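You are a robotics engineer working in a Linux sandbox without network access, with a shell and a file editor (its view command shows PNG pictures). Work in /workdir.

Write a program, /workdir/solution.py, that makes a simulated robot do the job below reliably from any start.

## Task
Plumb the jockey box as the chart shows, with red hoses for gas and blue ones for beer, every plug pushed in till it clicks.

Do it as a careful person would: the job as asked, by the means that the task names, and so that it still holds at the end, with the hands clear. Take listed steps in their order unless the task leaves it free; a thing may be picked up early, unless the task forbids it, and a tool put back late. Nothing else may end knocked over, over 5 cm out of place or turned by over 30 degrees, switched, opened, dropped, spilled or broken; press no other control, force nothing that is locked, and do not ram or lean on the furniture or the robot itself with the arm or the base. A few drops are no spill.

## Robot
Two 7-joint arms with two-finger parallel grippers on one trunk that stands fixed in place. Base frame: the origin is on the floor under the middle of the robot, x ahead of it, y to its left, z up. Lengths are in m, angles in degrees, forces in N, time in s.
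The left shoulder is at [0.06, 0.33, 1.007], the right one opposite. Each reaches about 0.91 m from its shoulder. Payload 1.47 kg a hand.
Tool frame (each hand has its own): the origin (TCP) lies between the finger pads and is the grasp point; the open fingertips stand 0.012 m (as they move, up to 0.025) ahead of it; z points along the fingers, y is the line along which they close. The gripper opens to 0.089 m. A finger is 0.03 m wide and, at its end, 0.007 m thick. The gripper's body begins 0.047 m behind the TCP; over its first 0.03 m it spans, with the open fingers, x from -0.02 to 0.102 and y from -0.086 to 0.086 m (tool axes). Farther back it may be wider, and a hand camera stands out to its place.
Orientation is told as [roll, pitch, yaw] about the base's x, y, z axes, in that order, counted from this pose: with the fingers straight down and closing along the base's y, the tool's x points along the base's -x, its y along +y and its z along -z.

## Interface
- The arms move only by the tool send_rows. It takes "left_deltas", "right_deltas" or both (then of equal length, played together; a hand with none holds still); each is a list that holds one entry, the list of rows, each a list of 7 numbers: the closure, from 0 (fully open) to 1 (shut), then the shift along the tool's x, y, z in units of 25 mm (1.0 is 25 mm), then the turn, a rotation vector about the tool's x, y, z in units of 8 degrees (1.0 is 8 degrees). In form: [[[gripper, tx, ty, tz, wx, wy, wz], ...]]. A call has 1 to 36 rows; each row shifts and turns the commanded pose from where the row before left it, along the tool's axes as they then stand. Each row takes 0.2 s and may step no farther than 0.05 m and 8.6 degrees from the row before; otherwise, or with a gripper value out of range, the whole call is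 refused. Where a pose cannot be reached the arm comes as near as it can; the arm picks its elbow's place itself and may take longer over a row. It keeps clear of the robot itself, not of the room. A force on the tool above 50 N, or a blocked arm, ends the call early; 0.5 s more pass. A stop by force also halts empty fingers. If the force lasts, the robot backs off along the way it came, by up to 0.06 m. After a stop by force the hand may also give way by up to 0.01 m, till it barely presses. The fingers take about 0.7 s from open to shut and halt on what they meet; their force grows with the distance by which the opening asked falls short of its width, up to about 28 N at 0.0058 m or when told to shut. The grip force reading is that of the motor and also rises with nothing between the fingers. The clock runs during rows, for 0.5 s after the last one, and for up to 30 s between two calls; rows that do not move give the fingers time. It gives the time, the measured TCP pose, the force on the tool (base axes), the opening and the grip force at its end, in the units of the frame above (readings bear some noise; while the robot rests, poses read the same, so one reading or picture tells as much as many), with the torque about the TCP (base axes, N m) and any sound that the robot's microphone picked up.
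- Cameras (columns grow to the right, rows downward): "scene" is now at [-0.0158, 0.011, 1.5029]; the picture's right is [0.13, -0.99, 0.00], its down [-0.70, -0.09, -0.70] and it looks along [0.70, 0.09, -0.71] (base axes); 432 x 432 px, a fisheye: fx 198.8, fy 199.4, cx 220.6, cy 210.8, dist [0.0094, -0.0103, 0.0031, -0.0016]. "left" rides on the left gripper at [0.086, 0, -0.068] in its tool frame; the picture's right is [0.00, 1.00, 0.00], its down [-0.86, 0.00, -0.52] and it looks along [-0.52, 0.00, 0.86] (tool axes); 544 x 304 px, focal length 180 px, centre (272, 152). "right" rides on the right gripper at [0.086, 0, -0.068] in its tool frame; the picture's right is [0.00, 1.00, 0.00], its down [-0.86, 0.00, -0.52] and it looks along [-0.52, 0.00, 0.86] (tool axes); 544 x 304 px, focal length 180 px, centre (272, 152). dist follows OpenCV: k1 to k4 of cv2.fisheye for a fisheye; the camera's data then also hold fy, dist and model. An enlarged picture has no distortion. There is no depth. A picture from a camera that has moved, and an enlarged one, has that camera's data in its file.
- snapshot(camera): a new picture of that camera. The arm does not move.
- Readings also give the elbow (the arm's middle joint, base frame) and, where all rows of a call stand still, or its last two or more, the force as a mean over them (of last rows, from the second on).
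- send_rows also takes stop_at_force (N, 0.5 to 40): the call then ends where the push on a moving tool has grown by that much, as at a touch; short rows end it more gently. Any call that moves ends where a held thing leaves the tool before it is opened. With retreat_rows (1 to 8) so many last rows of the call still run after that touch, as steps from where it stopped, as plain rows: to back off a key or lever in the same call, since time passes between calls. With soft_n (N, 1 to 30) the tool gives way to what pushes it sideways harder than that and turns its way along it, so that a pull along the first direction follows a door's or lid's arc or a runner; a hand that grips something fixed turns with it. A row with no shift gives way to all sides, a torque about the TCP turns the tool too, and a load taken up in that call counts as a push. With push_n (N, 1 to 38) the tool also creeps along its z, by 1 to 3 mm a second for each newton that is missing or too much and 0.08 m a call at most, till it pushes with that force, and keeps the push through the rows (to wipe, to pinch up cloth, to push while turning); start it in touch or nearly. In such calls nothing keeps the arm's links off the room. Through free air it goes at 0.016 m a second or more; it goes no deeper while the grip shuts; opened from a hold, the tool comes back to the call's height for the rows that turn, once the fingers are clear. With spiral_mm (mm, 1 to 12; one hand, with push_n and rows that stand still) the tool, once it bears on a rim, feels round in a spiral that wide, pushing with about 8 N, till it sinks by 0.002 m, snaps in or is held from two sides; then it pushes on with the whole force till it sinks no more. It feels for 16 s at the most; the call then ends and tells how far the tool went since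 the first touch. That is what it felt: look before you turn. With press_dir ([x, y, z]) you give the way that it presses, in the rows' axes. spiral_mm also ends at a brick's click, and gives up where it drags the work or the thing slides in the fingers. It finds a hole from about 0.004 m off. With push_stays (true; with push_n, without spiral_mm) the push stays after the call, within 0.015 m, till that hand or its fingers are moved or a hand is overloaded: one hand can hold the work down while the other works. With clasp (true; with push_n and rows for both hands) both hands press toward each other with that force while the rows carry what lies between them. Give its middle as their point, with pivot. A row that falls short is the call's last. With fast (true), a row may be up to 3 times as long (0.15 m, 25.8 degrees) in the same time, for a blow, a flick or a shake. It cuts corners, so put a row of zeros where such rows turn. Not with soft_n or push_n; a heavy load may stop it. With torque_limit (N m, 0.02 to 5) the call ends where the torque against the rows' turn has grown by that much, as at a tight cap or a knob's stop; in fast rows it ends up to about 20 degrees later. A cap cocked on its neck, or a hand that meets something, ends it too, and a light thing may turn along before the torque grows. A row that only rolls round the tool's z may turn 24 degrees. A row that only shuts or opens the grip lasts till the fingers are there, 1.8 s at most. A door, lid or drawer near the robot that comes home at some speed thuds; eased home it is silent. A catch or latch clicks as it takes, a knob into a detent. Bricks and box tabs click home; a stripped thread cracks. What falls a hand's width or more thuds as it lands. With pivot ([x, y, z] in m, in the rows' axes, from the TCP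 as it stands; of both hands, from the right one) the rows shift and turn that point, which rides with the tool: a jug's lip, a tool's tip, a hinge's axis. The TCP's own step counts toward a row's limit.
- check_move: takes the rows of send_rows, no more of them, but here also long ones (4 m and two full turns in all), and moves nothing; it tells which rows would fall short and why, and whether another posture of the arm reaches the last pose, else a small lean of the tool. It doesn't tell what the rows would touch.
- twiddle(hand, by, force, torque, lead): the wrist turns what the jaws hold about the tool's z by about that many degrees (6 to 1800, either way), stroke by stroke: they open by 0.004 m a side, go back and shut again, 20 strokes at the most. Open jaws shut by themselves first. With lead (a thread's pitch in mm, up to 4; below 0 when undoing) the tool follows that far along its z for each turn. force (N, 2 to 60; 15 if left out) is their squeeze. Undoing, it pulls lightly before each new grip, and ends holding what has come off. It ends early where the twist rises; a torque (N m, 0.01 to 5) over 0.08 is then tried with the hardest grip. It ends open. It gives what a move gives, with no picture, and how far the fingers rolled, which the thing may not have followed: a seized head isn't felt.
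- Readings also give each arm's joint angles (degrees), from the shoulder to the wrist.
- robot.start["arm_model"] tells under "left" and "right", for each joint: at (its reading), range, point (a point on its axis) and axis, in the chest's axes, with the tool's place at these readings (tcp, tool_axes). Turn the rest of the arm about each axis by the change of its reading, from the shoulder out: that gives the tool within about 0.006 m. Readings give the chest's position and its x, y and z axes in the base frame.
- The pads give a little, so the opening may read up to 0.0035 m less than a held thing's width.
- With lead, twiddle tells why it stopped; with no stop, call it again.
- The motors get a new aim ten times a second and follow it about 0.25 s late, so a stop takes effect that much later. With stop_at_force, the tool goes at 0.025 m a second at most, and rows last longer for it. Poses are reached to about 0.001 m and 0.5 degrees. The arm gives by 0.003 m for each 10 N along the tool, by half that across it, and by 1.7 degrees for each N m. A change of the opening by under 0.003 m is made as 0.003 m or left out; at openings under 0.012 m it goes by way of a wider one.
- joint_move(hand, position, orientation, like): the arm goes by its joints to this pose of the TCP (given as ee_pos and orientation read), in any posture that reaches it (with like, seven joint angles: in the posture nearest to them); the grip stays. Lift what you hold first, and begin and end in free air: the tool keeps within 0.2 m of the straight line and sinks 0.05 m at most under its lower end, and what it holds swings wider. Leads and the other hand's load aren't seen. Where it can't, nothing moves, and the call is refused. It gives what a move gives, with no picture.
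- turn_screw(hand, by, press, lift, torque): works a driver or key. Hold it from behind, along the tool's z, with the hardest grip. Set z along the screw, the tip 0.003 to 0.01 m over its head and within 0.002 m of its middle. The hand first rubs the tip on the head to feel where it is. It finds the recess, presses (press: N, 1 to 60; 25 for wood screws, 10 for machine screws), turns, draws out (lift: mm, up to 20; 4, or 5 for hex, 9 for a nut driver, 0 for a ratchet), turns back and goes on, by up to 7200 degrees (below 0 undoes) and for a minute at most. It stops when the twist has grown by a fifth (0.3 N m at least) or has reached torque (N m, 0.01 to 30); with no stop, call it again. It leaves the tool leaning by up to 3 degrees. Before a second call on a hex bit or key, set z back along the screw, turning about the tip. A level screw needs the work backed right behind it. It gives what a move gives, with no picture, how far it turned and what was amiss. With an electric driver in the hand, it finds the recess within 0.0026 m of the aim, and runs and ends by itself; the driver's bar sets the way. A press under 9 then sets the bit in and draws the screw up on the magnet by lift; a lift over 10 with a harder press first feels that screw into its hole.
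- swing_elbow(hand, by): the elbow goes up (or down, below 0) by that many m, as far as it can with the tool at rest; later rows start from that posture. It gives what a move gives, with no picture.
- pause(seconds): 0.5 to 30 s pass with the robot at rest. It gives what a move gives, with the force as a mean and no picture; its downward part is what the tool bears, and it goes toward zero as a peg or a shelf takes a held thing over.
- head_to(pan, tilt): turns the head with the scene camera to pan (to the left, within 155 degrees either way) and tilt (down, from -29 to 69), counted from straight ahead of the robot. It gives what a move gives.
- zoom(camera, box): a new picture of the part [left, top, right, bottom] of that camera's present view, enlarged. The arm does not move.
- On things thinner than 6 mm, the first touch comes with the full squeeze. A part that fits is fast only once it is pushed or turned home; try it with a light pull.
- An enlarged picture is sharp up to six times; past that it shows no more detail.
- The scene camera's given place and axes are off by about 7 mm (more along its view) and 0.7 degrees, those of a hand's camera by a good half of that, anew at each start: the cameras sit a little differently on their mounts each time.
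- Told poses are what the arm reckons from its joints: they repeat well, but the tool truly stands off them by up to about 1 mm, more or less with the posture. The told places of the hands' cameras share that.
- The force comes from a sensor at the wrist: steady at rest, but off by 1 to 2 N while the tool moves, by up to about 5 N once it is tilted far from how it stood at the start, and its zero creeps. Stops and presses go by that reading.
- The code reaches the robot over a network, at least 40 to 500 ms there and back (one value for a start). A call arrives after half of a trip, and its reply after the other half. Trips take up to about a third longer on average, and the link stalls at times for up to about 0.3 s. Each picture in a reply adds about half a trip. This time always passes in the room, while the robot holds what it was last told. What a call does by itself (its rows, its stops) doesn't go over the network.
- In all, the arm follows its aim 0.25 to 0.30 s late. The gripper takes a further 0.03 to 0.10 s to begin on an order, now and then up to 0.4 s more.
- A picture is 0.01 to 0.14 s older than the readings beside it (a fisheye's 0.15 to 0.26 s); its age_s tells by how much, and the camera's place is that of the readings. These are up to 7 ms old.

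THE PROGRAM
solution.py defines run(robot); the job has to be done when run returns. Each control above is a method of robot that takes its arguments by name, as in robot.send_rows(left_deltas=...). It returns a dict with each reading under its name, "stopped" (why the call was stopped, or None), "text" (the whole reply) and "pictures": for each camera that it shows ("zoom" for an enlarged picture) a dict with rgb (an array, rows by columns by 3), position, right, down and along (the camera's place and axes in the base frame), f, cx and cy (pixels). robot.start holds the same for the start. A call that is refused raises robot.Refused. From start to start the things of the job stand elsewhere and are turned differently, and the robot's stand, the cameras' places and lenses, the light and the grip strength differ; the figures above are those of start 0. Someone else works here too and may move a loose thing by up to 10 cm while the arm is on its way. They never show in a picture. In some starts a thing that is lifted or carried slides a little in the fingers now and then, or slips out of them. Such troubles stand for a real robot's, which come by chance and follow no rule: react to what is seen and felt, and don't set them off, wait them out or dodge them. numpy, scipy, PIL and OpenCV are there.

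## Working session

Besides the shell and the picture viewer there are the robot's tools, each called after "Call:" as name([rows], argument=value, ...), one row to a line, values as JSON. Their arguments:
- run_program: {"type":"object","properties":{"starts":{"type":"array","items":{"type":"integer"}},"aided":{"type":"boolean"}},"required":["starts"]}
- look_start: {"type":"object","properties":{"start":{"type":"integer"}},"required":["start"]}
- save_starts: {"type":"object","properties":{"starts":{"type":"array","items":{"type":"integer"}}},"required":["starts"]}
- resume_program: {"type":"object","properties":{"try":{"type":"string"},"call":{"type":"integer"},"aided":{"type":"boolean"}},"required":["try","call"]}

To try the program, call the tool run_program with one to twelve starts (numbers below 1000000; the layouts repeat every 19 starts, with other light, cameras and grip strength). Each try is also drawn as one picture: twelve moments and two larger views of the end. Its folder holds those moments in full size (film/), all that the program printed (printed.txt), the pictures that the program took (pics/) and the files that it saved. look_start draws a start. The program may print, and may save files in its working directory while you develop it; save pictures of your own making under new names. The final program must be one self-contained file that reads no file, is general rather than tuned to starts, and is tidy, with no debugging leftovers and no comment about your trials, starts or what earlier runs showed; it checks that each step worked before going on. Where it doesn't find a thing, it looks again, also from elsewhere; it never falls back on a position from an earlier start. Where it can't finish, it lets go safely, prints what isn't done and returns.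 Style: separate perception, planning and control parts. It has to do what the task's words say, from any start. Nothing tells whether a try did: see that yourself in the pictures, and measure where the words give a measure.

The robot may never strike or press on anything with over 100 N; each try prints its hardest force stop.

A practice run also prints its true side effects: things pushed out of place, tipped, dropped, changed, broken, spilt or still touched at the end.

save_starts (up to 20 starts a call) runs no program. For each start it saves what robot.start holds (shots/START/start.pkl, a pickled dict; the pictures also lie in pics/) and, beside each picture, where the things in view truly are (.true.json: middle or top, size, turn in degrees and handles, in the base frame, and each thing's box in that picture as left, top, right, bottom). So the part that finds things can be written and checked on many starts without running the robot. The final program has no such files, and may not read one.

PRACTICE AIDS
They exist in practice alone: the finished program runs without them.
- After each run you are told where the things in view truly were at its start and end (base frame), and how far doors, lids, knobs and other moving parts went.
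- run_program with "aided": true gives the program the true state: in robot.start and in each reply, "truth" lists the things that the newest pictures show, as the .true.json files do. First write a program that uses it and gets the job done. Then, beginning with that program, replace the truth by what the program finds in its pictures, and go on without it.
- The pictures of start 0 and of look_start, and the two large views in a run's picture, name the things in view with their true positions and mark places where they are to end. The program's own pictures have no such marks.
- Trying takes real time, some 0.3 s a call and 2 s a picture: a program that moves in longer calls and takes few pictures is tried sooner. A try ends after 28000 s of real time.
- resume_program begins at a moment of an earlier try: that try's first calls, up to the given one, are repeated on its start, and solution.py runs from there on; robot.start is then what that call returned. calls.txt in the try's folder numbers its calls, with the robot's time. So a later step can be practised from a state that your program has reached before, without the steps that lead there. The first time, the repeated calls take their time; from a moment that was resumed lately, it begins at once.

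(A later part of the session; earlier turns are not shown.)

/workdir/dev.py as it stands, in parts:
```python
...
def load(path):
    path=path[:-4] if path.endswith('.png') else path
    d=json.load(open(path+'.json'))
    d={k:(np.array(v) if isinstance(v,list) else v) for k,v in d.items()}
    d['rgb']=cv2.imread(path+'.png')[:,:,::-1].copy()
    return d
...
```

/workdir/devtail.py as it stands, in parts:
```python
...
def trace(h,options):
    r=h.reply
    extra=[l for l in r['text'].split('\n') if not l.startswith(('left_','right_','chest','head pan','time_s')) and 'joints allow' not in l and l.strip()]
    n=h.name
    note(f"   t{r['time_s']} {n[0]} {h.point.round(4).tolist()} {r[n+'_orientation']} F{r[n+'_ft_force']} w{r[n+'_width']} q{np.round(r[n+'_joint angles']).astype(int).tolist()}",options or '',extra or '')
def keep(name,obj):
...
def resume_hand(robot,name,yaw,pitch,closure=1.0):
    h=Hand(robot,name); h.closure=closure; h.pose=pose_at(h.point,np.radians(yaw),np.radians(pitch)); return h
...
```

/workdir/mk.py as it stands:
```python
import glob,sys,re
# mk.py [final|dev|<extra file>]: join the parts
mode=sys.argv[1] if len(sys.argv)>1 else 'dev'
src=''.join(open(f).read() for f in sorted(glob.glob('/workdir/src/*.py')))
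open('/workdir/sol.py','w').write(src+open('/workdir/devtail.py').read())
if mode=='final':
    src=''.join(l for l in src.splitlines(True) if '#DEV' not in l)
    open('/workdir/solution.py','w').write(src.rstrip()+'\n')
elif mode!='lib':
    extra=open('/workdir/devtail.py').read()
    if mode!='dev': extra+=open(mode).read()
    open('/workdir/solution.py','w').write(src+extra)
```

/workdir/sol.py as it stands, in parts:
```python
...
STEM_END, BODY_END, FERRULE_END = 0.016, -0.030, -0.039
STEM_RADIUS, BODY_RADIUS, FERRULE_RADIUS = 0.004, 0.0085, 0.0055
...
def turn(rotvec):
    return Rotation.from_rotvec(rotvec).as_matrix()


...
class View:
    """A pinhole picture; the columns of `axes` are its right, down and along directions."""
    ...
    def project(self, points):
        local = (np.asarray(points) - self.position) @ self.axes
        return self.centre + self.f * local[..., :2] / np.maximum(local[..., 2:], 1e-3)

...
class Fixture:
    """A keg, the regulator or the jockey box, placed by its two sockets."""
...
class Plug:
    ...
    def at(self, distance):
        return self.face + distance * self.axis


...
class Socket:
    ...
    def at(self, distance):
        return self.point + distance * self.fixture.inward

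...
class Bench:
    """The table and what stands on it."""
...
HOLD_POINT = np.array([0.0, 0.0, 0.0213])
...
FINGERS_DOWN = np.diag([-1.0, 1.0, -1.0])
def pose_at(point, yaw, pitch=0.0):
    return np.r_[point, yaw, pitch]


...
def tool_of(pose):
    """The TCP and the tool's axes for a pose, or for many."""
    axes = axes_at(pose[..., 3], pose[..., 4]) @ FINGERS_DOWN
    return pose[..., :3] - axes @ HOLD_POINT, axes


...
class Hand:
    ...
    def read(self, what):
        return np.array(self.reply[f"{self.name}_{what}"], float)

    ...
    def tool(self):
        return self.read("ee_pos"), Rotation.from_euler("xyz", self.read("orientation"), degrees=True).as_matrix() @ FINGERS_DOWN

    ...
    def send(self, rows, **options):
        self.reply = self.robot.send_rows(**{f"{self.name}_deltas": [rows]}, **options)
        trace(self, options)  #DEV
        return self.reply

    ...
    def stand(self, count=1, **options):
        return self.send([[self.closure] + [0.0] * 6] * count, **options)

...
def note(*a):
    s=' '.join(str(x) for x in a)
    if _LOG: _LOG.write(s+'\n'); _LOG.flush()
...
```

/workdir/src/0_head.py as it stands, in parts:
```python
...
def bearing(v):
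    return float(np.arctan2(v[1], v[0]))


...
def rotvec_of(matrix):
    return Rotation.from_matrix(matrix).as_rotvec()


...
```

View /workdir/runs/019_start46/film.png

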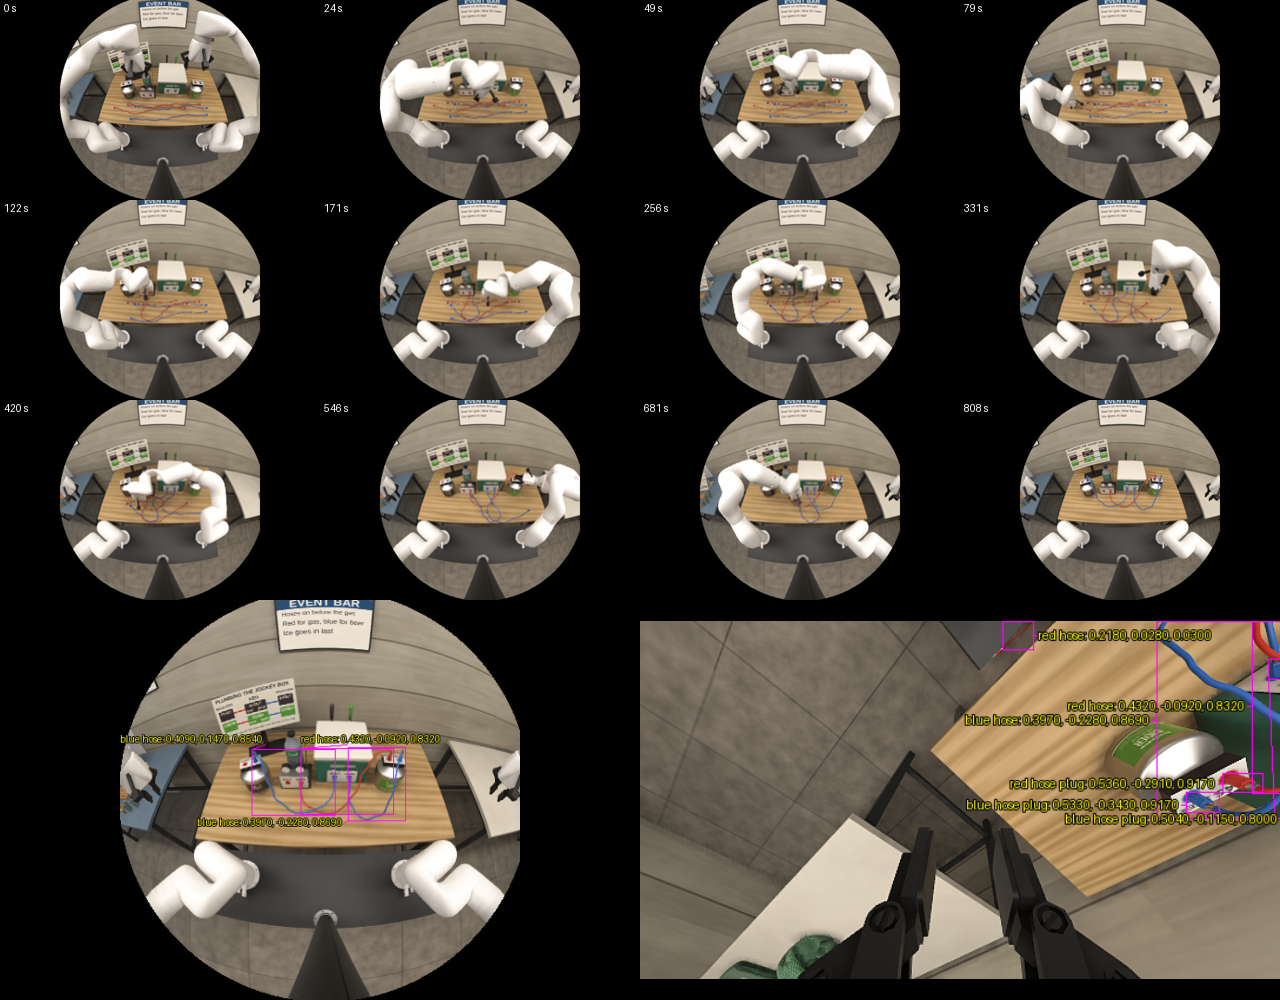

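```bash
cd /workdir && awk '/held10 standoff/,/SURVEY 7/' runs/019_start46/log.txt | cut -c1-220; awk '/held02 standoff/,/SURVEY 2/' runs/019_start46/log.txt | cut -c1-220
```

```text
   held10 standoff [35.   0.   0.5] call 283
   t422.4 r [0.4326, 0.1809, 0.7914] [-0.2, -16.0, 0.0] F[-1.2, -0.1, -1.1] w0.0168 q[16, 53, 58, 92, -67, 64, -85] {'stop_at_force': 8} 
   t423.2 r [0.4332, 0.1805, 0.792] [-0.3, -16.0, 0.1] F[-1.1, -0.2, -1.0] w0.0168 q[16, 53, 58, 92, -67, 64, -85]  
   t425.4 r [0.44, 0.1814, 0.7929] [0.2, -15.9, 0.0] F[-8.0, -2.2, 3.5] w0.0168 q[16, 53, 57, 92, -67, 63, -86] {'stop_at_force': 9} 
   mouth 0.0 0.0 3.1
   t426.2 r [0.4438, 0.1813, 0.7928] [0.2, -15.9, 0.1] F[-6.3, -0.3, 1.3] w0.0168 q[16, 54, 57, 91, -67, 63, -87]  
   t427.0 r [0.4444, 0.1813, 0.7927] [0.2, -15.8, 0.1] F[-9.5, -2.4, 2.8] w0.0168 q[16, 54, 57, 91, -67, 63, -87]  
   t427.8 r [0.4445, 0.1812, 0.7929] [0.1, -15.6, 0.3] F[-12.7, -2.3, 1.8] w0.0168 q[16, 54, 57, 91, -66, 63, -87]  
   t428.6 r [0.4446, 0.1812, 0.793] [0.1, -15.4, 0.4] F[-16.0, -3.6, 2.6] w0.0168 q[16, 54, 57, 90, -66, 64, -88]  
   t429.4 r [0.4445, 0.1811, 0.7931] [0.0, -15.1, 0.5] F[-18.9, -3.2, 1.5] w0.0168 q[16, 54, 57, 90, -66, 64, -88]  
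   t430.1 r [0.4448, 0.1809, 0.7936] [-0.1, -14.9, 0.6] F[-23.1, -5.1, 2.7] w0.0168 q[16, 54, 57, 90, -66, 64, -88]  
   t430.9 r [0.4448, 0.1808, 0.7936] [-0.1, -14.8, 0.7] F[-25.4, -4.9, 2.8] w0.0168 q[16, 54, 57, 90, -66, 64, -88]  
   t431.7 r [0.445, 0.1808, 0.7936] [-0.2, -14.5, 0.9] F[-29.0, -6.0, 2.4] w0.0168 q[16, 54, 58, 90, -65, 64, -89]  
   t432.5 r [0.4452, 0.1809, 0.7934] [-0.2, -14.3, 1.0] F[-31.0, -5.8, 2.6] w0.0168 q[16, 54, 58, 90, -65, 64, -89]  
   t433.3 r [0.4454, 0.1808, 0.7933] [-0.2, -13.9, 1.2] F[-34.1, -5.1, 1.3] w0.0168 q[15, 54, 58, 89, -65, 64, -90]  
   t434.1 r [0.4473, 0.1811, 0.7929] [0.0, -13.7, 1.5] F[-33.0, -0.9, -1.9] w0.0168 q[15, 55, 58, 89, -65, 64, -90]  
   t434.9 r [0.4505, 0.1819, 0.7925] [0.3, -13.6, 1.5] F[-31.4, 1.9, -3.3] w0.0168 q[15, 55, 58, 89, -65, 64, -91]  
   t435.7 r [0.4674, 0.1793, 0.7918] [0.4, -14.3, 0.8] F[-14.3, 5.5, -6.1] w0.0168 q[15, 55, 57, 87, -65, 63, -92]  
   t436.6 r [0.4674, 0.1794, 0.7918] [0.3, -14.5, 0.8] F[-19.0, 1.7, -3.4] w0.0168 q[15, 55, 57, 87, -65, 63, -92]  
   t437.3 r [0.4675, 0.1794, 0.7919] [0.1, -14.3, 0.9] F[-23.7, -0.8, -2.0] w0.0168 q[15, 56, 57, 87, -65, 64, -92]  
   t438.1 r [0.4694, 0.1797, 0.7918] [0.1, -14.3, 0.8] F[-25.6, -2.2, 0.8] w0.0168 q[16, 56, 56, 86, -65, 64, -92]  
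   depth 32.4 [-24.6  -2.4   1.6]
   t438.9 r [0.4694, 0.1797, 0.7916] [0.6, -14.7, 0.6] F[-9.2, 8.9, -6.5] w0.0168 q[15, 55, 56, 87, -66, 63, -91]  
   t441.1 r [0.44, 0.1741, 0.795] [-0.4, -17.2, -0.6] F[-0.5, -0.2, -0.7] w0.0168 q[15, 52, 57, 93, -68, 63, -84]  
TROUBLE no click at the red stout socket of the regulator
   t459.6 r [0.2519, -0.1718, 0.7986] [0.1, -15.7, -148.1] F[-0.6, -0.5, -0.7] w0.0168 q[-16, -24, 57, 156, 25, 57, -14] {'stop_at_force': 10} 
   t462.9 r [0.252, -0.1702, 0.7539] [-0.1, -16.1, -148.6] F[-0.4, -1.8, 1.6] w0.0168 q[-26, -12, 68, 158, 19, 45, -8] {'stop_at_force': 4} ["stopped in row 13 (right hand): the force on the tool changed by as much as wa
   t463.9 r [0.2519, -0.1692, 0.7539] [-0.1, -16.1, -148.5] F[-0.4, -0.5, -0.3] w0.0316 q[-26, -12, 68, 158, 19, 45, -8]  
   t467.7 r [0.2711, -0.1583, 0.8305] [-0.1, -16.1, -148.6] F[-0.5, -0.4, -1.1] w0.0316 q[-19, -24, 56, 149, 22, 64, -13] {'stop_at_force': 8} 
   t472.8 r [0.2003, -0.55, 1.1307] [0.0, -0.1, -44.8] F[-0.1, -0.1, -0.9] w0.0316 q[24, -61, -33, 116, -32, 116, -145]  
SURVEY 7 call 321 {'red': 21.7, 'blue': 1.2} ['r S(reg,cider)-P(0.34,-0.27,-55,0.99) 0.638', 'b S(box,stout)-P(0.36,0.31,61,0.98) 0.656', 'b S(box,cider)-P(0.31,-0.45,-62,0.99) 0.656']
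   held02 standoff [35.   0.   0.9] call 84
   t102.8 l [0.4325, 0.1152, 0.7907] [0.0, -16.0, -0.2] F[0.2, -0.1, -0.1] w0.0168 q[61, 3, -30, 149, -25, 17, -126] {'stop_at_force': 8} 
   t103.6 l [0.4324, 0.1165, 0.7917] [0.0, -16.0, -0.2] F[0.4, 0.0, 0.1] w0.0168 q[61, 2, -30, 149, -25, 17, -126]  
   t105.4 l [0.4384, 0.1172, 0.7924] [0.2, -16.0, 0.0] F[-0.2, 0.5, 0.5] w0.0168 q[61, 3, -30, 148, -23, 17, -128] {'stop_at_force': 9} ["stopped in row 6 (left hand): the force on the tool changed by as much as was aske
   mouth 0.0 0.0 1.4
   t106.2 l [0.4349, 0.1158, 0.7912] [0.2, -16.0, -0.1] F[-0.3, 0.3, 0.4] w0.0168 q[61, 3, -30, 148, -24, 17, -127]  
   t107.0 l [0.4327, 0.1162, 0.7932] [-0.3, -15.9, 0.1] F[0.6, 0.1, -0.2] w0.0168 q[61, 2, -30, 149, -24, 17, -127] {'stop_at_force': 8} 
   t107.8 l [0.4331, 0.1158, 0.7947] [0.1, -16.0, -0.1] F[0.4, 0.0, -0.1] w0.0168 q[61, 2, -30, 148, -25, 18, -126]  
   t110.0 l [0.4416, 0.1169, 0.7923] [0.3, -16.0, 0.2] F[1.2, 2.3, -0.1] w0.0168 q[60, 4, -30, 147, -23, 17, -128] {'stop_at_force': 9} ["stopped in row 8 (left hand): the force on the tool changed by as much as was aske
   mouth 0.0 0.002 4.6
   t110.8 l [0.4417, 0.117, 0.7925] [0.4, -15.7, 0.1] F[-3.8, 2.9, 0.8] w0.0168 q[60, 4, -30, 147, -22, 18, -129]  
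   t111.6 l [0.4439, 0.1169, 0.7926] [0.3, -15.7, -0.1] F[-3.8, 2.3, 0.0] w0.0168 q[60, 4, -30, 147, -21, 18, -130]  
   t112.4 l [0.4454, 0.117, 0.7925] [0.3, -15.6, -0.1] F[-7.2, 1.7, 1.1] w0.0168 q[60, 4, -29, 146, -20, 18, -131]  
   t113.2 l [0.446, 0.1171, 0.7926] [0.1, -15.6, -0.2] F[-11.1, 2.0, 2.7] w0.0168 q[59, 4, -29, 146, -20, 17, -132]  
   t114.0 l [0.4471, 0.1171, 0.7927] [0.2, -15.4, -0.3] F[-16.2, 2.6, 4.7] w0.0168 q[59, 4, -29, 146, -19, 18, -132]  
   t114.8 l [0.4475, 0.1173, 0.7929] [0.3, -15.1, -0.3] F[-18.8, 2.4, 4.2] w0.0168 q[59, 4, -29, 146, -18, 18, -133]  
   t115.6 l [0.4516, 0.1174, 0.7929] [0.2, -15.3, -0.5] F[-15.4, 0.0, 1.4] w0.0168 q[58, 5, -29, 146, -18, 18, -134]  ['heard: snap']
   depth 14.7 [-15.6  -0.1   1.3]
   t116.4 l [0.4516, 0.1174, 0.7928] [0.0, -15.5, -0.4] F[-2.4, -1.5, -5.2] w0.0168 q[58, 5, -29, 146, -18, 17, -134]  
   t117.8 l [0.4516, 0.1172, 0.7929] [0.0, -15.5, -0.3] F[0.2, 0.0, 0.0] w0.0316 q[58, 5, -29, 146, -18, 17, -133]  
   t121.6 l [0.4319, 0.1181, 0.8728] [0.0, -16.5, 0.2] F[0.4, 0.0, -0.1] w0.0316 q[59, -12, -26, 146, -26, 34, -127] {'stop_at_force': 8} 
   t126.5 l [0.1996, 0.5505, 1.1286] [-0.4, 0.1, 45.1] F[0.2, -0.4, 0.3] w0.0316 q[31, -65, -34, 116, -35, 120, -139]  
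SURVEY 2 call 114 {'red': 48.8, 'blue': 161.7} ['r S(reg,cider)-P(0.38,-0.24,-91,0.99) 0.657', 'r P(0.39,0.35,92,0.99)-P(0.40,-0.37,-89,0.99) 0.648', 'b P(0.37,0.27,92,0.99)-P(0.36,-0.44,-91,0.98) 0.651', 'b P(0.23,0.28,
```

```bash
cd /workdir && ls runs/019_start46/film; sed -n 283,300p runs/019_start46/calls.txt | cut -c1-200; cat > t8.py <<'E'
import pickle,sys,cv2,numpy as np,glob
d=sys.argv[1]; ims=[]
for f in sorted(glob.glob(d+'/held*.pkl')):
    h=pickle.load(open(f,'rb')); a=h['view']['rgb'][:,:,::-1].copy()
    cv2.putText(a,f[-6:-4]+h['what']+h['hand'],(5,20),0,0.6,(0,255,255),2); ims.append(cv2.resize(a,(408,228)))
while len(ims)%4: ims.append(ims[0]*0)
cv2.imwrite('v/held.png',np.vstack([np.hstack(ims[i:i+4]) for i in range(0,len(ims),4)]))
print(h['view']['rgb'].shape)
E
python t8.py runs/019_start46
```

```text
00_0s.png
01_24s.png
02_49s.png
03_79s.png
04_122s.png
05_171s.png
06_256s.png
07_331s.png
08_420s.png
09_546s.png
10_681s.png
11_808s.png
283 422.4 s send_rows
284 423.2 s send_rows
285 425.4 s send_rows
286 426.2 s send_rows
287 427.0 s send_rows
288 427.8 s send_rows
289 428.6 s send_rows
290 429.4 s send_rows
291 430.1 s send_rows
292 430.9 s send_rows
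293 431.7 s send_rows
294 432.5 s send_rows
295 433.3 s send_rows
296 434.1 s send_rows
297 434.9 s send_rows
298 435.7 s send_rows
299 436.6 s send_rows
300 437.3 s send_rows
(304, 544, 3)
```

View /workdir/v/held.png

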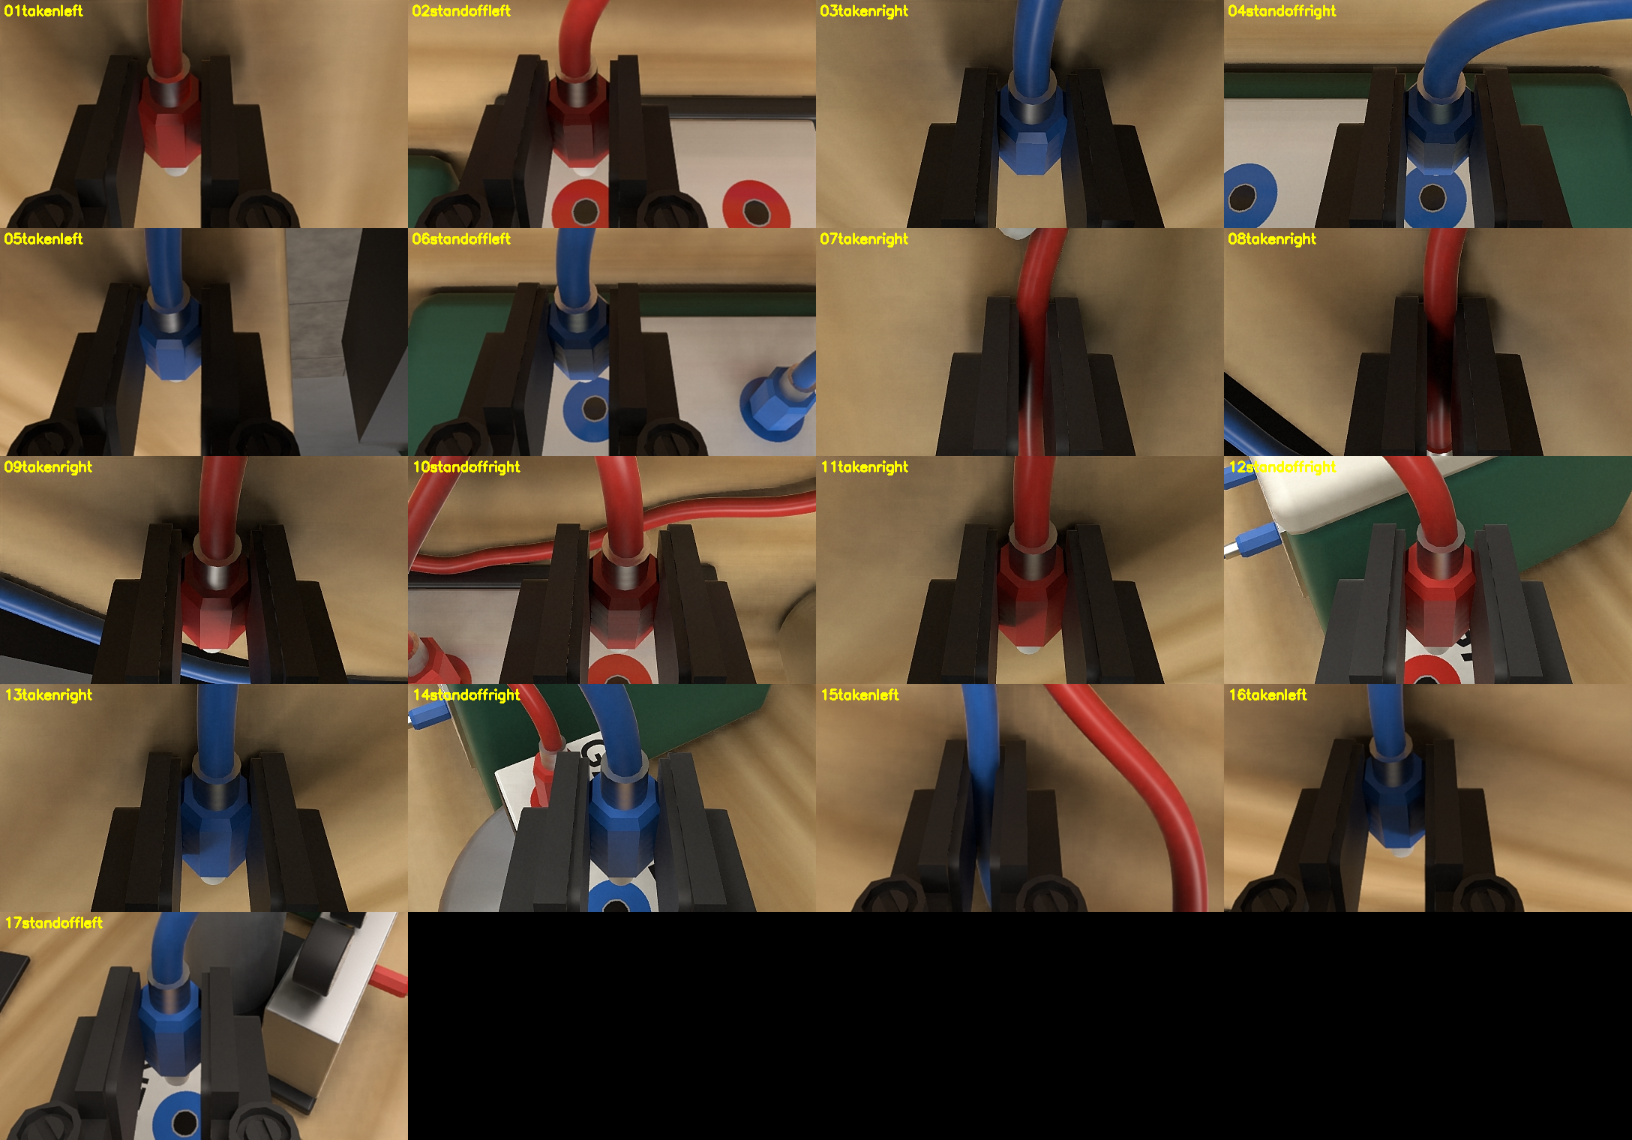

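```bash
cd /workdir && cat > t8.py <<'E'
import pickle,sys,cv2,numpy as np,glob
from sol import *
d=sys.argv[1]; ims=[]
for k in sys.argv[2:]:
    h=pickle.load(open(f'{d}/held{int(k):02d}.pkl','rb')); v=View(**h['view']); a=v.rgb[:,:,::-1].copy()
    tcp,ax=h['tool']; pt=tcp+ax@HOLD_POINT
    A=ax@FINGERS_DOWN@turn([0,h['lean'],0])
    tip=pt+A@h['tip']
    S=2
    c=v.project(pt); x0,y0=int(c[0]-100),max(int(c[1]-110),0)
    a=cv2.resize(a[y0:y0+260,x0:x0+200],None,fx=S,fy=S,interpolation=cv2.INTER_CUBIC)
    a=(255*(a/255.)**0.7).astype(np.uint8)
    for run,r in ((STEM_END,STEM_RADIUS),(0,BODY_RADIUS),(BODY_END,BODY_RADIUS),(FERRULE_END,FERRULE_RADIUS)):
        t=np.linspace(0,2*np.pi,40)
        P=tip+A[:,0]*(run-STEM_END)+r*(np.cos(t)[:,None]*A[:,1]+np.sin(t)[:,None]*A[:,2])
        for u in (v.project(P)-[x0,y0]+0.5)*S-0.5: cv2.circle(a,tuple(np.round(u).astype(int)),1,(0,255,0),-1)
    cv2.putText(a,k+h['what']+h['hand'],(5,20),0,0.6,(0,255,255),2); ims.append(cv2.copyMakeBorder(a,0,520-a.shape[0],0,0,0))
while len(ims)%4: ims.append(ims[0]*0)
cv2.imwrite('v/held.png',np.vstack([np.hstack(ims[i:i+4]) for i in range(0,len(ims),4)]))
E
python t8.py runs/019_start46 1 2 9 10 13 14 16 17
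```

```text
(no output)
```

View /workdir/v/held.png

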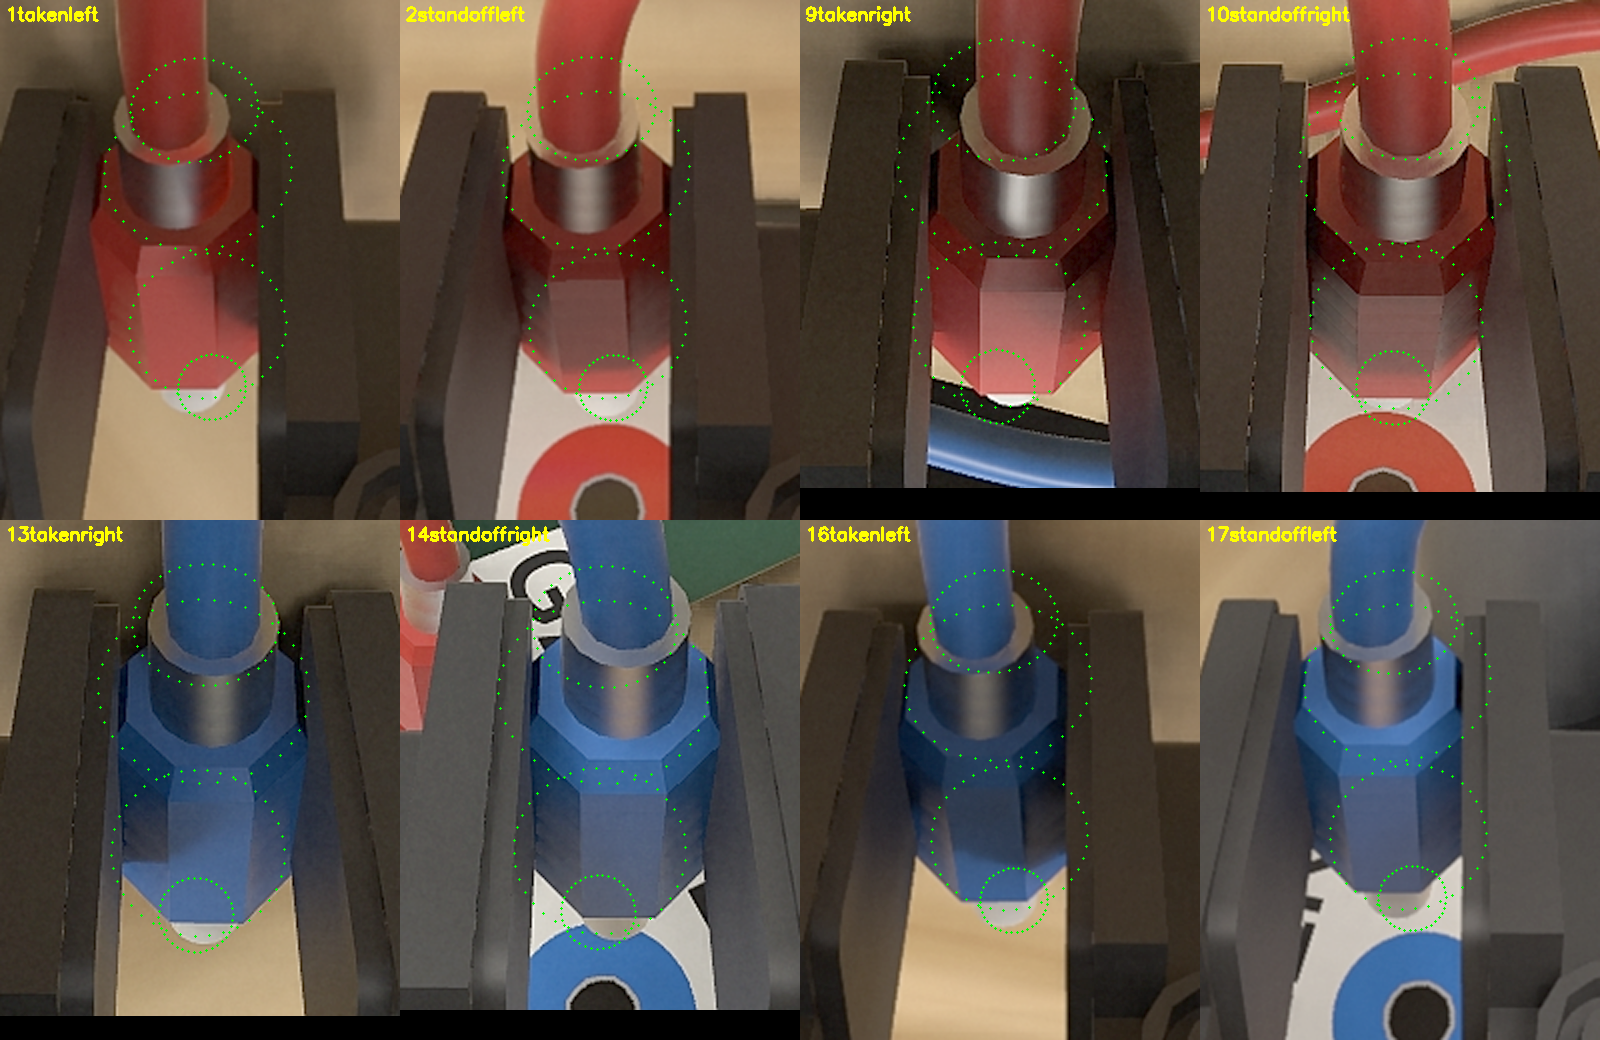

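```bash
cd /workdir && cat >> devtail.py <<'E'
def load_bench(path):
    s=_pk.load(open(path,'rb'))
    b=Bench(s['table'],[Fixture(k,p,d) for k,p,d in s['fixtures']],s['colour'],s['outline'])
    b.sockets=[Socket(f,i) for f in b.fixtures for i in (0,1)]
    for k,f in zip(b.sockets,s['filled']): k.filled=f
    return b,s
E
sed -i "s/ w{r\[n+'_width'\]}/ T{r[n+'_torque']} w{r[n+'_width']}/" devtail.py
cat > exp1.py <<'E'
def run(robot):
    b,s=load_bench('/workdir/runs/019_start46/state06.pkl')
    h=resume_hand(robot,'right',0,-16); h.mount=s['mounts']['right']
    inward=b.sockets[0].fixture.inward
    rest=np.array([-0.7,-0.2,-0.9])
    want=tool_of(pose_at([0,0,0],bearing(inward),np.radians(-16)))[1]
    h.stand()
    for k in range(16):
        f=h.force-rest
        if -f@inward>27: break
        side=f-inward*(f@inward)
        ax=h.tool[1]
        shift=(0.0028 if np.linalg.norm(side)<2.5 else 0.0005)*inward+0.0004*side
        tw=np.degrees(rotvec_of(ax.T@want))/8*0.8
        r=h.send([[1.0,*(shift@ax/0.025).tolist(),*tw.tolist()]])
        if 'snap' in r['text']: break
E
python mk.py exp1.py
```

```text
(no output)
```

Call:
resume_program(try="runs/019_start46", call=285)

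```text
start 46: the program ran to its end; ended at 435 s after 12 calls; force stops 0; side effects: jockey red hose b is still touched; picture: runs/020_start46/film.png
truly, at the start (base frame, m): blue hose middle [0.269, -0.063, 0.744]; blue hose plug middle [0.249, 0.283, 0.748], turned -179.0 degrees; blue hose plug middle [0.287, -0.407, 0.748], turned 179.0 degrees; red hose middle [0.343, 0.139, 0.748]; red hose plug middle [0.355, 0.476, 0.748], turned 167.0 degrees; red hose plug middle [0.363, -0.201, 0.749], turned -92.0 degrees; blue hose middle [0.367, -0.083, 0.744]; blue hose plug middle [0.372, 0.261, 0.748], turned -178.0 degrees; blue hose plug middle [0.359, -0.426, 0.748], turned -159.0 degrees; red hose middle [0.395, -0.01, 0.744]; red hose plug middle [0.39, 0.335, 0.748], turned 178.0 degrees; red hose plug middle [0.399, -0.356, 0.748], turned 179.0 degrees; twin gas regulator middle [0.551, 0.149, 0.873], turned -90.0 degrees; small stout keg middle [0.521, 0.338, 0.823], turned -72.0 degrees
truly, at the end (base frame, m): blue hose middle [0.326, -0.151, 0.757]; blue hose plug middle [0.504, -0.115, 0.8], turned -110.0 degrees; blue hose plug middle [0.3, -0.438, 0.748], turned -173.0 degrees; red hose middle [0.292, 0.033, 0.752]; red hose plug middle [0.46, 0.118, 0.792], turned -73.0 degrees; red hose plug middle [0.384, -0.23, 0.748], turned -162.0 degrees; blue hose middle [0.324, 0.094, 0.757]; blue hose plug middle [0.356, 0.298, 0.748], turned 137.0 degrees; blue hose plug middle [0.505, -0.045, 0.8], turned -92.0 degrees; red hose middle [0.404, 0.123, 0.758]; red hose plug middle [0.377, 0.337, 0.749], turned -153.0 degrees; red hose plug middle [0.455, 0.181, 0.793], turned 6.0 degrees; twin gas regulator middle [0.551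, 0.149, 0.873], turned -90.0 degrees; small stout keg middle [0.521, 0.338, 0.823], turned -72.0 degrees; jockey box middle [0.687, -0.085, 0.874], turned -91.0 degrees; plumbing chart middle [0.787, 0.346, 0.943], turned -72.0 degrees
```

```bash
cd /workdir; cut -c1-200 $(ls -d runs/* | tail -1)/log.txt
```

```text
   t426.2 r [0.4399, 0.1815, 0.793] [0.2, -15.9, 0.0] F[-8.2, -2.1, 3.6] T[-0.05, -0.22, -0.07] w0.0168 q[16, 53, 57, 92, -67, 63, -86]  
   t427.0 r [0.4401, 0.1812, 0.7932] [0.3, -15.7, 0.2] F[-7.4, 0.9, 0.2] T[-0.02, -0.09, 0.04] w0.0168 q[15, 53, 58, 92, -67, 63, -86]  
   t427.8 r [0.4441, 0.1811, 0.793] [-0.3, -16.0, 0.2] F[-6.5, 0.3, -0.2] T[-0.03, -0.07, 0.01] w0.0168 q[16, 54, 57, 90, -67, 64, -87]  
   t428.6 r [0.4444, 0.1812, 0.793] [0.1, -15.9, 0.0] F[-9.8, -0.8, -0.3] T[-0.07, -0.08, -0.05] w0.0168 q[16, 54, 57, 91, -67, 63, -87]  
   t429.4 r [0.4445, 0.1813, 0.7931] [0.0, -15.8, 0.0] F[-13.2, -3.3, 1.1] T[-0.09, -0.03, -0.11] w0.0168 q[16, 54, 57, 90, -66, 64, -87]  
   t430.2 r [0.4445, 0.1812, 0.793] [-0.1, -15.9, 0.2] F[-12.9, 0.6, -1.7] T[0.02, 0.05, 0.04] w0.0168 q[16, 54, 57, 91, -67, 64, -87]  
   t431.0 r [0.4446, 0.1813, 0.7931] [-0.3, -15.8, 0.2] F[-16.1, -2.4, 0.0] T[-0.1, 0.07, -0.09] w0.0168 q[16, 54, 57, 90, -66, 64, -87]  
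   t431.9 r [0.4447, 0.1815, 0.793] [-0.1, -15.9, 0.0] F[-19.6, -2.6, 0.0] T[-0.12, 0.06, -0.1] w0.0168 q[16, 54, 57, 90, -66, 64, -87]  
   t432.6 r [0.4448, 0.1812, 0.7931] [0.2, -15.6, 0.2] F[-20.9, -2.4, 0.0] T[-0.02, 0.08, -0.07] w0.0168 q[16, 54, 57, 91, -66, 63, -87]  
   t433.4 r [0.445, 0.1812, 0.7932] [0.1, -15.6, 0.3] F[-22.0, -0.3, -1.9] T[-0.01, 0.2, 0.0] w0.0168 q[16, 54, 57, 91, -66, 63, -87]  
   t434.2 r [0.4457, 0.1813, 0.793] [-0.1, -15.9, 0.1] F[-25.4, -1.8, -1.2] T[-0.04, 0.26, -0.04] w0.0168 q[16, 54, 57, 90, -66, 64, -87]  
   t435.1 r [0.446, 0.1813, 0.793] [-0.1, -15.8, 0.2] F[-28.4, -2.2, -0.4] T[-0.07, 0.25, -0.08] w0.0168 q[16, 54, 57, 90, -66, 64, -87]  
```

```bash
cd /workdir && python - <<'E'
import re
L=open('runs/019_start46/log.txt').read().split('\n')
for i,l in enumerate(L):
    if l.startswith('   depth'):
        j=i
        while not L[j].startswith('   mouth'): j-=1
        if i-j>14: continue
        for k in range(j-1,i+1): print(re.sub(r' w0.*?q\[.*?\]','',L[k])[:110])
        print()
E
grep -n "snap" runs/01[4-8]*/log.txt | cut -c1-150
```

```text
   t110.0 l [0.4416, 0.1169, 0.7923] [0.3, -16.0, 0.2] F[1.2, 2.3, -0.1] {'stop_at_force': 9} ["stopped in row
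   mouth 0.0 0.002 4.6
   t110.8 l [0.4417, 0.117, 0.7925] [0.4, -15.7, 0.1] F[-3.8, 2.9, 0.8]  
   t111.6 l [0.4439, 0.1169, 0.7926] [0.3, -15.7, -0.1] F[-3.8, 2.3, 0.0]  
   t112.4 l [0.4454, 0.117, 0.7925] [0.3, -15.6, -0.1] F[-7.2, 1.7, 1.1]  
   t113.2 l [0.446, 0.1171, 0.7926] [0.1, -15.6, -0.2] F[-11.1, 2.0, 2.7]  
   t114.0 l [0.4471, 0.1171, 0.7927] [0.2, -15.4, -0.3] F[-16.2, 2.6, 4.7]  
   t114.8 l [0.4475, 0.1173, 0.7929] [0.3, -15.1, -0.3] F[-18.8, 2.4, 4.2]  
   t115.6 l [0.4516, 0.1174, 0.7929] [0.2, -15.3, -0.5] F[-15.4, 0.0, 1.4]  ['heard: snap']
   depth 14.7 [-15.6  -0.1   1.3]

   t177.3 r [0.486, -0.0452, 0.8018] [-0.2, -24.5, -1.2] F[-2.2, 0.1, 1.9] {'stop_at_force': 9} ["stopped in r
   mouth 0.0 0.0 4.8
   t178.1 r [0.4862, -0.0451, 0.8018] [-0.3, -24.3, -1.1] F[-7.8, -0.9, 4.1]  
   t178.9 r [0.4898, -0.0453, 0.802] [0.0, -24.2, -1.3] F[-4.1, 0.6, 1.3]  
   t179.7 r [0.4909, -0.0453, 0.8021] [0.1, -24.0, -1.3] F[-8.2, -0.8, 3.0]  
   t180.5 r [0.4916, -0.0453, 0.8021] [0.1, -23.9, -1.1] F[-11.5, -0.2, 4.0]  
   t181.3 r [0.4923, -0.0455, 0.8023] [0.0, -23.6, -1.0] F[-15.1, -1.0, 3.9]  
   t182.1 r [0.4929, -0.0454, 0.8022] [-0.1, -23.5, -1.0] F[-19.0, -1.8, 5.6]  
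   t182.9 r [0.4971, -0.0455, 0.8025] [0.0, -23.5, -0.9] F[-14.7, 0.2, 2.2]  ['heard: snap']
   depth 15.9 [-14.5  -0.5   2.5]

   t252.7 l [0.484, -0.1154, 0.803] [0.4, -23.8, -1.5] F[-5.8, 4.7, 0.0] {'stop_at_force': 9} 
   mouth 0.0 0.002 4.5
   t253.5 l [0.4879, -0.1151, 0.803] [0.3, -23.9, -1.6] F[-3.7, 3.2, -1.1]  
   t254.3 l [0.4892, -0.1152, 0.8029] [0.4, -23.9, -1.6] F[-7.4, 5.1, 1.5]  
   t255.1 l [0.4895, -0.115, 0.8031] [0.3, -23.6, -1.7] F[-9.0, 4.2, 0.4]  
   t255.9 l [0.4904, -0.1153, 0.8033] [0.3, -23.5, -1.9] F[-12.4, 4.5, 1.5]  
   t256.7 l [0.4908, -0.1152, 0.8033] [0.4, -23.3, -1.9] F[-15.6, 6.0, 2.5]  
   t257.5 l [0.4913, -0.1149, 0.8033] [0.4, -23.2, -2.0] F[-18.4, 6.1, 3.2]  
   t258.3 l [0.4954, -0.1151, 0.8029] [0.2, -23.3, -2.0] F[-14.8, 2.2, 0.7]  ['heard: snap']
   depth 15.9 [-15.    2.1   0.6]

   t550.3 r [0.5364, -0.2913, 0.9363] [0.7, 74.3, -119.3] F[-2.7, 0.0, 5.6] {'stop_at_force': 9} 
   mouth -0.002 0.001 5.5
   t551.1 r [0.5365, -0.2911, 0.9317] [0.8, 74.1, -119.2] F[-1.9, -0.2, 3.1]  
   t551.9 r [0.5362, -0.2911, 0.9311] [1.3, 74.4, -118.7] F[-0.9, -0.1, 6.1]  
   t552.7 r [0.5362, -0.2913, 0.9303] [1.4, 74.7, -118.7] F[-2.1, 0.3, 10.3]  
   t553.5 r [0.5361, -0.2914, 0.9296] [1.6, 74.9, -118.5] F[-4.1, -0.8, 15.0]  
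   t554.3 r [0.536, -0.2915, 0.929] [1.7, 75.2, -118.1] F[-5.2, 0.1, 18.7]  
   t555.1 r [0.5359, -0.2914, 0.9248] [2.1, 75.0, -118.0] F[-0.6, -0.4, 14.9]  ['heard: snap']
   depth 17.1 [ 0.2 -0.1 15.9]

   t643.2 r [0.5337, -0.3422, 0.9362] [0.6, 74.1, -119.7] F[1.3, 0.9, 5.9] {'stop_at_force': 9} 
   mouth -0.002 0.001 5.7
   t644.0 r [0.5337, -0.3425, 0.9328] [0.5, 74.1, -119.8] F[2.3, 0.9, 3.2]  
   t644.8 r [0.5338, -0.3422, 0.9306] [0.2, 74.0, -120.1] F[-1.7, -1.0, 7.2]  
   t645.6 r [0.5337, -0.3423, 0.9301] [0.3, 74.2, -119.8] F[-2.7, -0.9, 11.8]  
   t646.4 r [0.5336, -0.3426, 0.9293] [0.9, 74.4, -119.3] F[-3.5, -1.5, 16.5]  
   t647.2 r [0.5334, -0.3426, 0.9287] [1.3, 74.6, -118.9] F[-2.1, -0.8, 19.7]  
   t648.0 r [0.5335, -0.3427, 0.9248] [0.9, 74.6, -119.3] F[-1.1, -0.7, 16.3]  ['heard: snap']
   depth 17.1 [-0.2 -0.1 17. ]

   t789.3 l [0.5292, 0.3133, 0.9356] [0.1, 73.9, 120.0] F[0.1, -0.4, 6.7] {'stop_at_force': 9} 
   mouth 0.002 0.001 6.0
   t790.2 l [0.5292, 0.3132, 0.9319] [-0.4, 73.8, 119.6] F[0.9, 0.6, 4.4]  
   t791.0 l [0.5292, 0.3133, 0.9304] [0.0, 73.9, 119.9] F[-0.3, 0.4, 6.8]  
   t791.9 l [0.5293, 0.3132, 0.9294] [-0.4, 74.2, 119.6] F[-0.1, 0.4, 12.1]  
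   t792.6 l [0.5289, 0.3137, 0.9285] [-0.4, 74.4, 119.5] F[-1.5, 0.8, 17.8]  
   t793.5 l [0.5292, 0.3134, 0.9241] [-0.4, 74.3, 119.5] F[-0.3, 0.8, 13.1]  ['heard: snap']
   depth 17.5 [-1.4  0.4 12.8]

runs/014_start46/log.txt:37:   t112.4 l [0.4524, 0.1173, 0.7921] [0.6, -7.4, -0.3] F[0.4, -1.1, -2.4] w0.0168 q[62, 8, -32, 139, 0, 28, -150] {'push_n
runs/018_start46/log.txt:60:   t166.3 l [0.4511, 0.1174, 0.7931] [0.0, -11.0, -0.3] F[-13.9, -0.2, 0.2] w0.0164 q[60, 6, -30, 143, -6, 23, -144]  ['he
```

```bash
cd /workdir && cat > exp1.py <<'E'
def run(robot):
    b,s=load_bench('/workdir/runs/019_start46/state06.pkl')
    h=resume_hand(robot,'right',0,-16); h.mount=s['mounts']['right']
    sock=b.sockets[0]
    inward=sock.fixture.inward
    rest=np.array([-0.7,-0.2,-0.9])
    h.stand()
    def step(F,dp,dy):
        want=tool_of(pose_at([0,0,0],bearing(inward)+np.radians(dy),np.radians(-16+dp)))[1]
        f=h.force-rest
        side=f-inward*(f@inward)
        tcp,ax=h.tool
        rv=rotvec_of(want@ax.T)*0.8
        shift=np.clip(0.0008*(F+f@inward),-0.003,0.0028)*inward+0.0003*side+np.cross(rv,tcp-sock.at(0.004))
        r=h.send([[1.0,*(shift@ax/0.025).tolist(),*(np.degrees(rv@ax)/8).tolist()]])
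        return 'snap' in r['text']
    for k in range(5): step(14,0,0)
    for dp,dy in [(1.5,0),(3,0),(1.5,0),(0,0),(-1.5,0),(-3,0),(-1.5,0),(0,0),(0,1.5),(0,3),(0,1.5),(0,0),(0,-1.5),(0,-3),(0,-1.5),(0,0)]:
        note(dp,dy)
        step(14,dp,dy); step(14,dp,dy)
    for k in range(8):
        if step(28,0,0): break
E
python mk.py exp1.py
```

```text
(no output)
```

Call:
resume_program(try="runs/019_start46", call=285)

```text
start 46: the program ran to its end; ended at 457 s after 39 calls; force stops 0; side effects: jockey red hose b is still touched; picture: runs/021_start46/film.png
truly, at the start (base frame, m): blue hose middle [0.269, -0.063, 0.744]; blue hose plug middle [0.249, 0.283, 0.748], turned -179.0 degrees; blue hose plug middle [0.287, -0.407, 0.748], turned 179.0 degrees; red hose middle [0.343, 0.139, 0.748]; red hose plug middle [0.355, 0.476, 0.748], turned 167.0 degrees; red hose plug middle [0.363, -0.201, 0.749], turned -92.0 degrees; blue hose middle [0.367, -0.083, 0.744]; blue hose plug middle [0.372, 0.261, 0.748], turned -178.0 degrees; blue hose plug middle [0.359, -0.426, 0.748], turned -159.0 degrees; red hose middle [0.395, -0.01, 0.744]; red hose plug middle [0.39, 0.335, 0.748], turned 178.0 degrees; red hose plug middle [0.399, -0.356, 0.748], turned 179.0 degrees; twin gas regulator middle [0.551, 0.149, 0.873], turned -90.0 degrees; small stout keg middle [0.521, 0.338, 0.823], turned -72.0 degrees
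truly, at the end (base frame, m): blue hose middle [0.326, -0.151, 0.757]; red hose middle [0.292, 0.033, 0.752]; red hose plug middle [0.461, 0.118, 0.792], turned -60.0 degrees; blue hose middle [0.324, 0.094, 0.757]; blue hose plug middle [0.356, 0.298, 0.748], turned 138.0 degrees; blue hose plug middle [0.505, -0.045, 0.8], turned -92.0 degrees; red hose middle [0.405, 0.122, 0.759]; red hose plug middle [0.377, 0.337, 0.749], turned -153.0 degrees; red hose plug middle [0.46, 0.181, 0.793], turned 13.0 degrees; twin gas regulator middle [0.551, 0.149, 0.873], turned -90.0 degrees; small stout keg middle [0.521, 0.338, 0.823], turned -72.0 degrees; jockey box middle [0.687, -0.085, 0.874], turned -91.0 degrees; plumbing chart middle [0.787, 0.346, 0.943], turned -72.0 degrees
```

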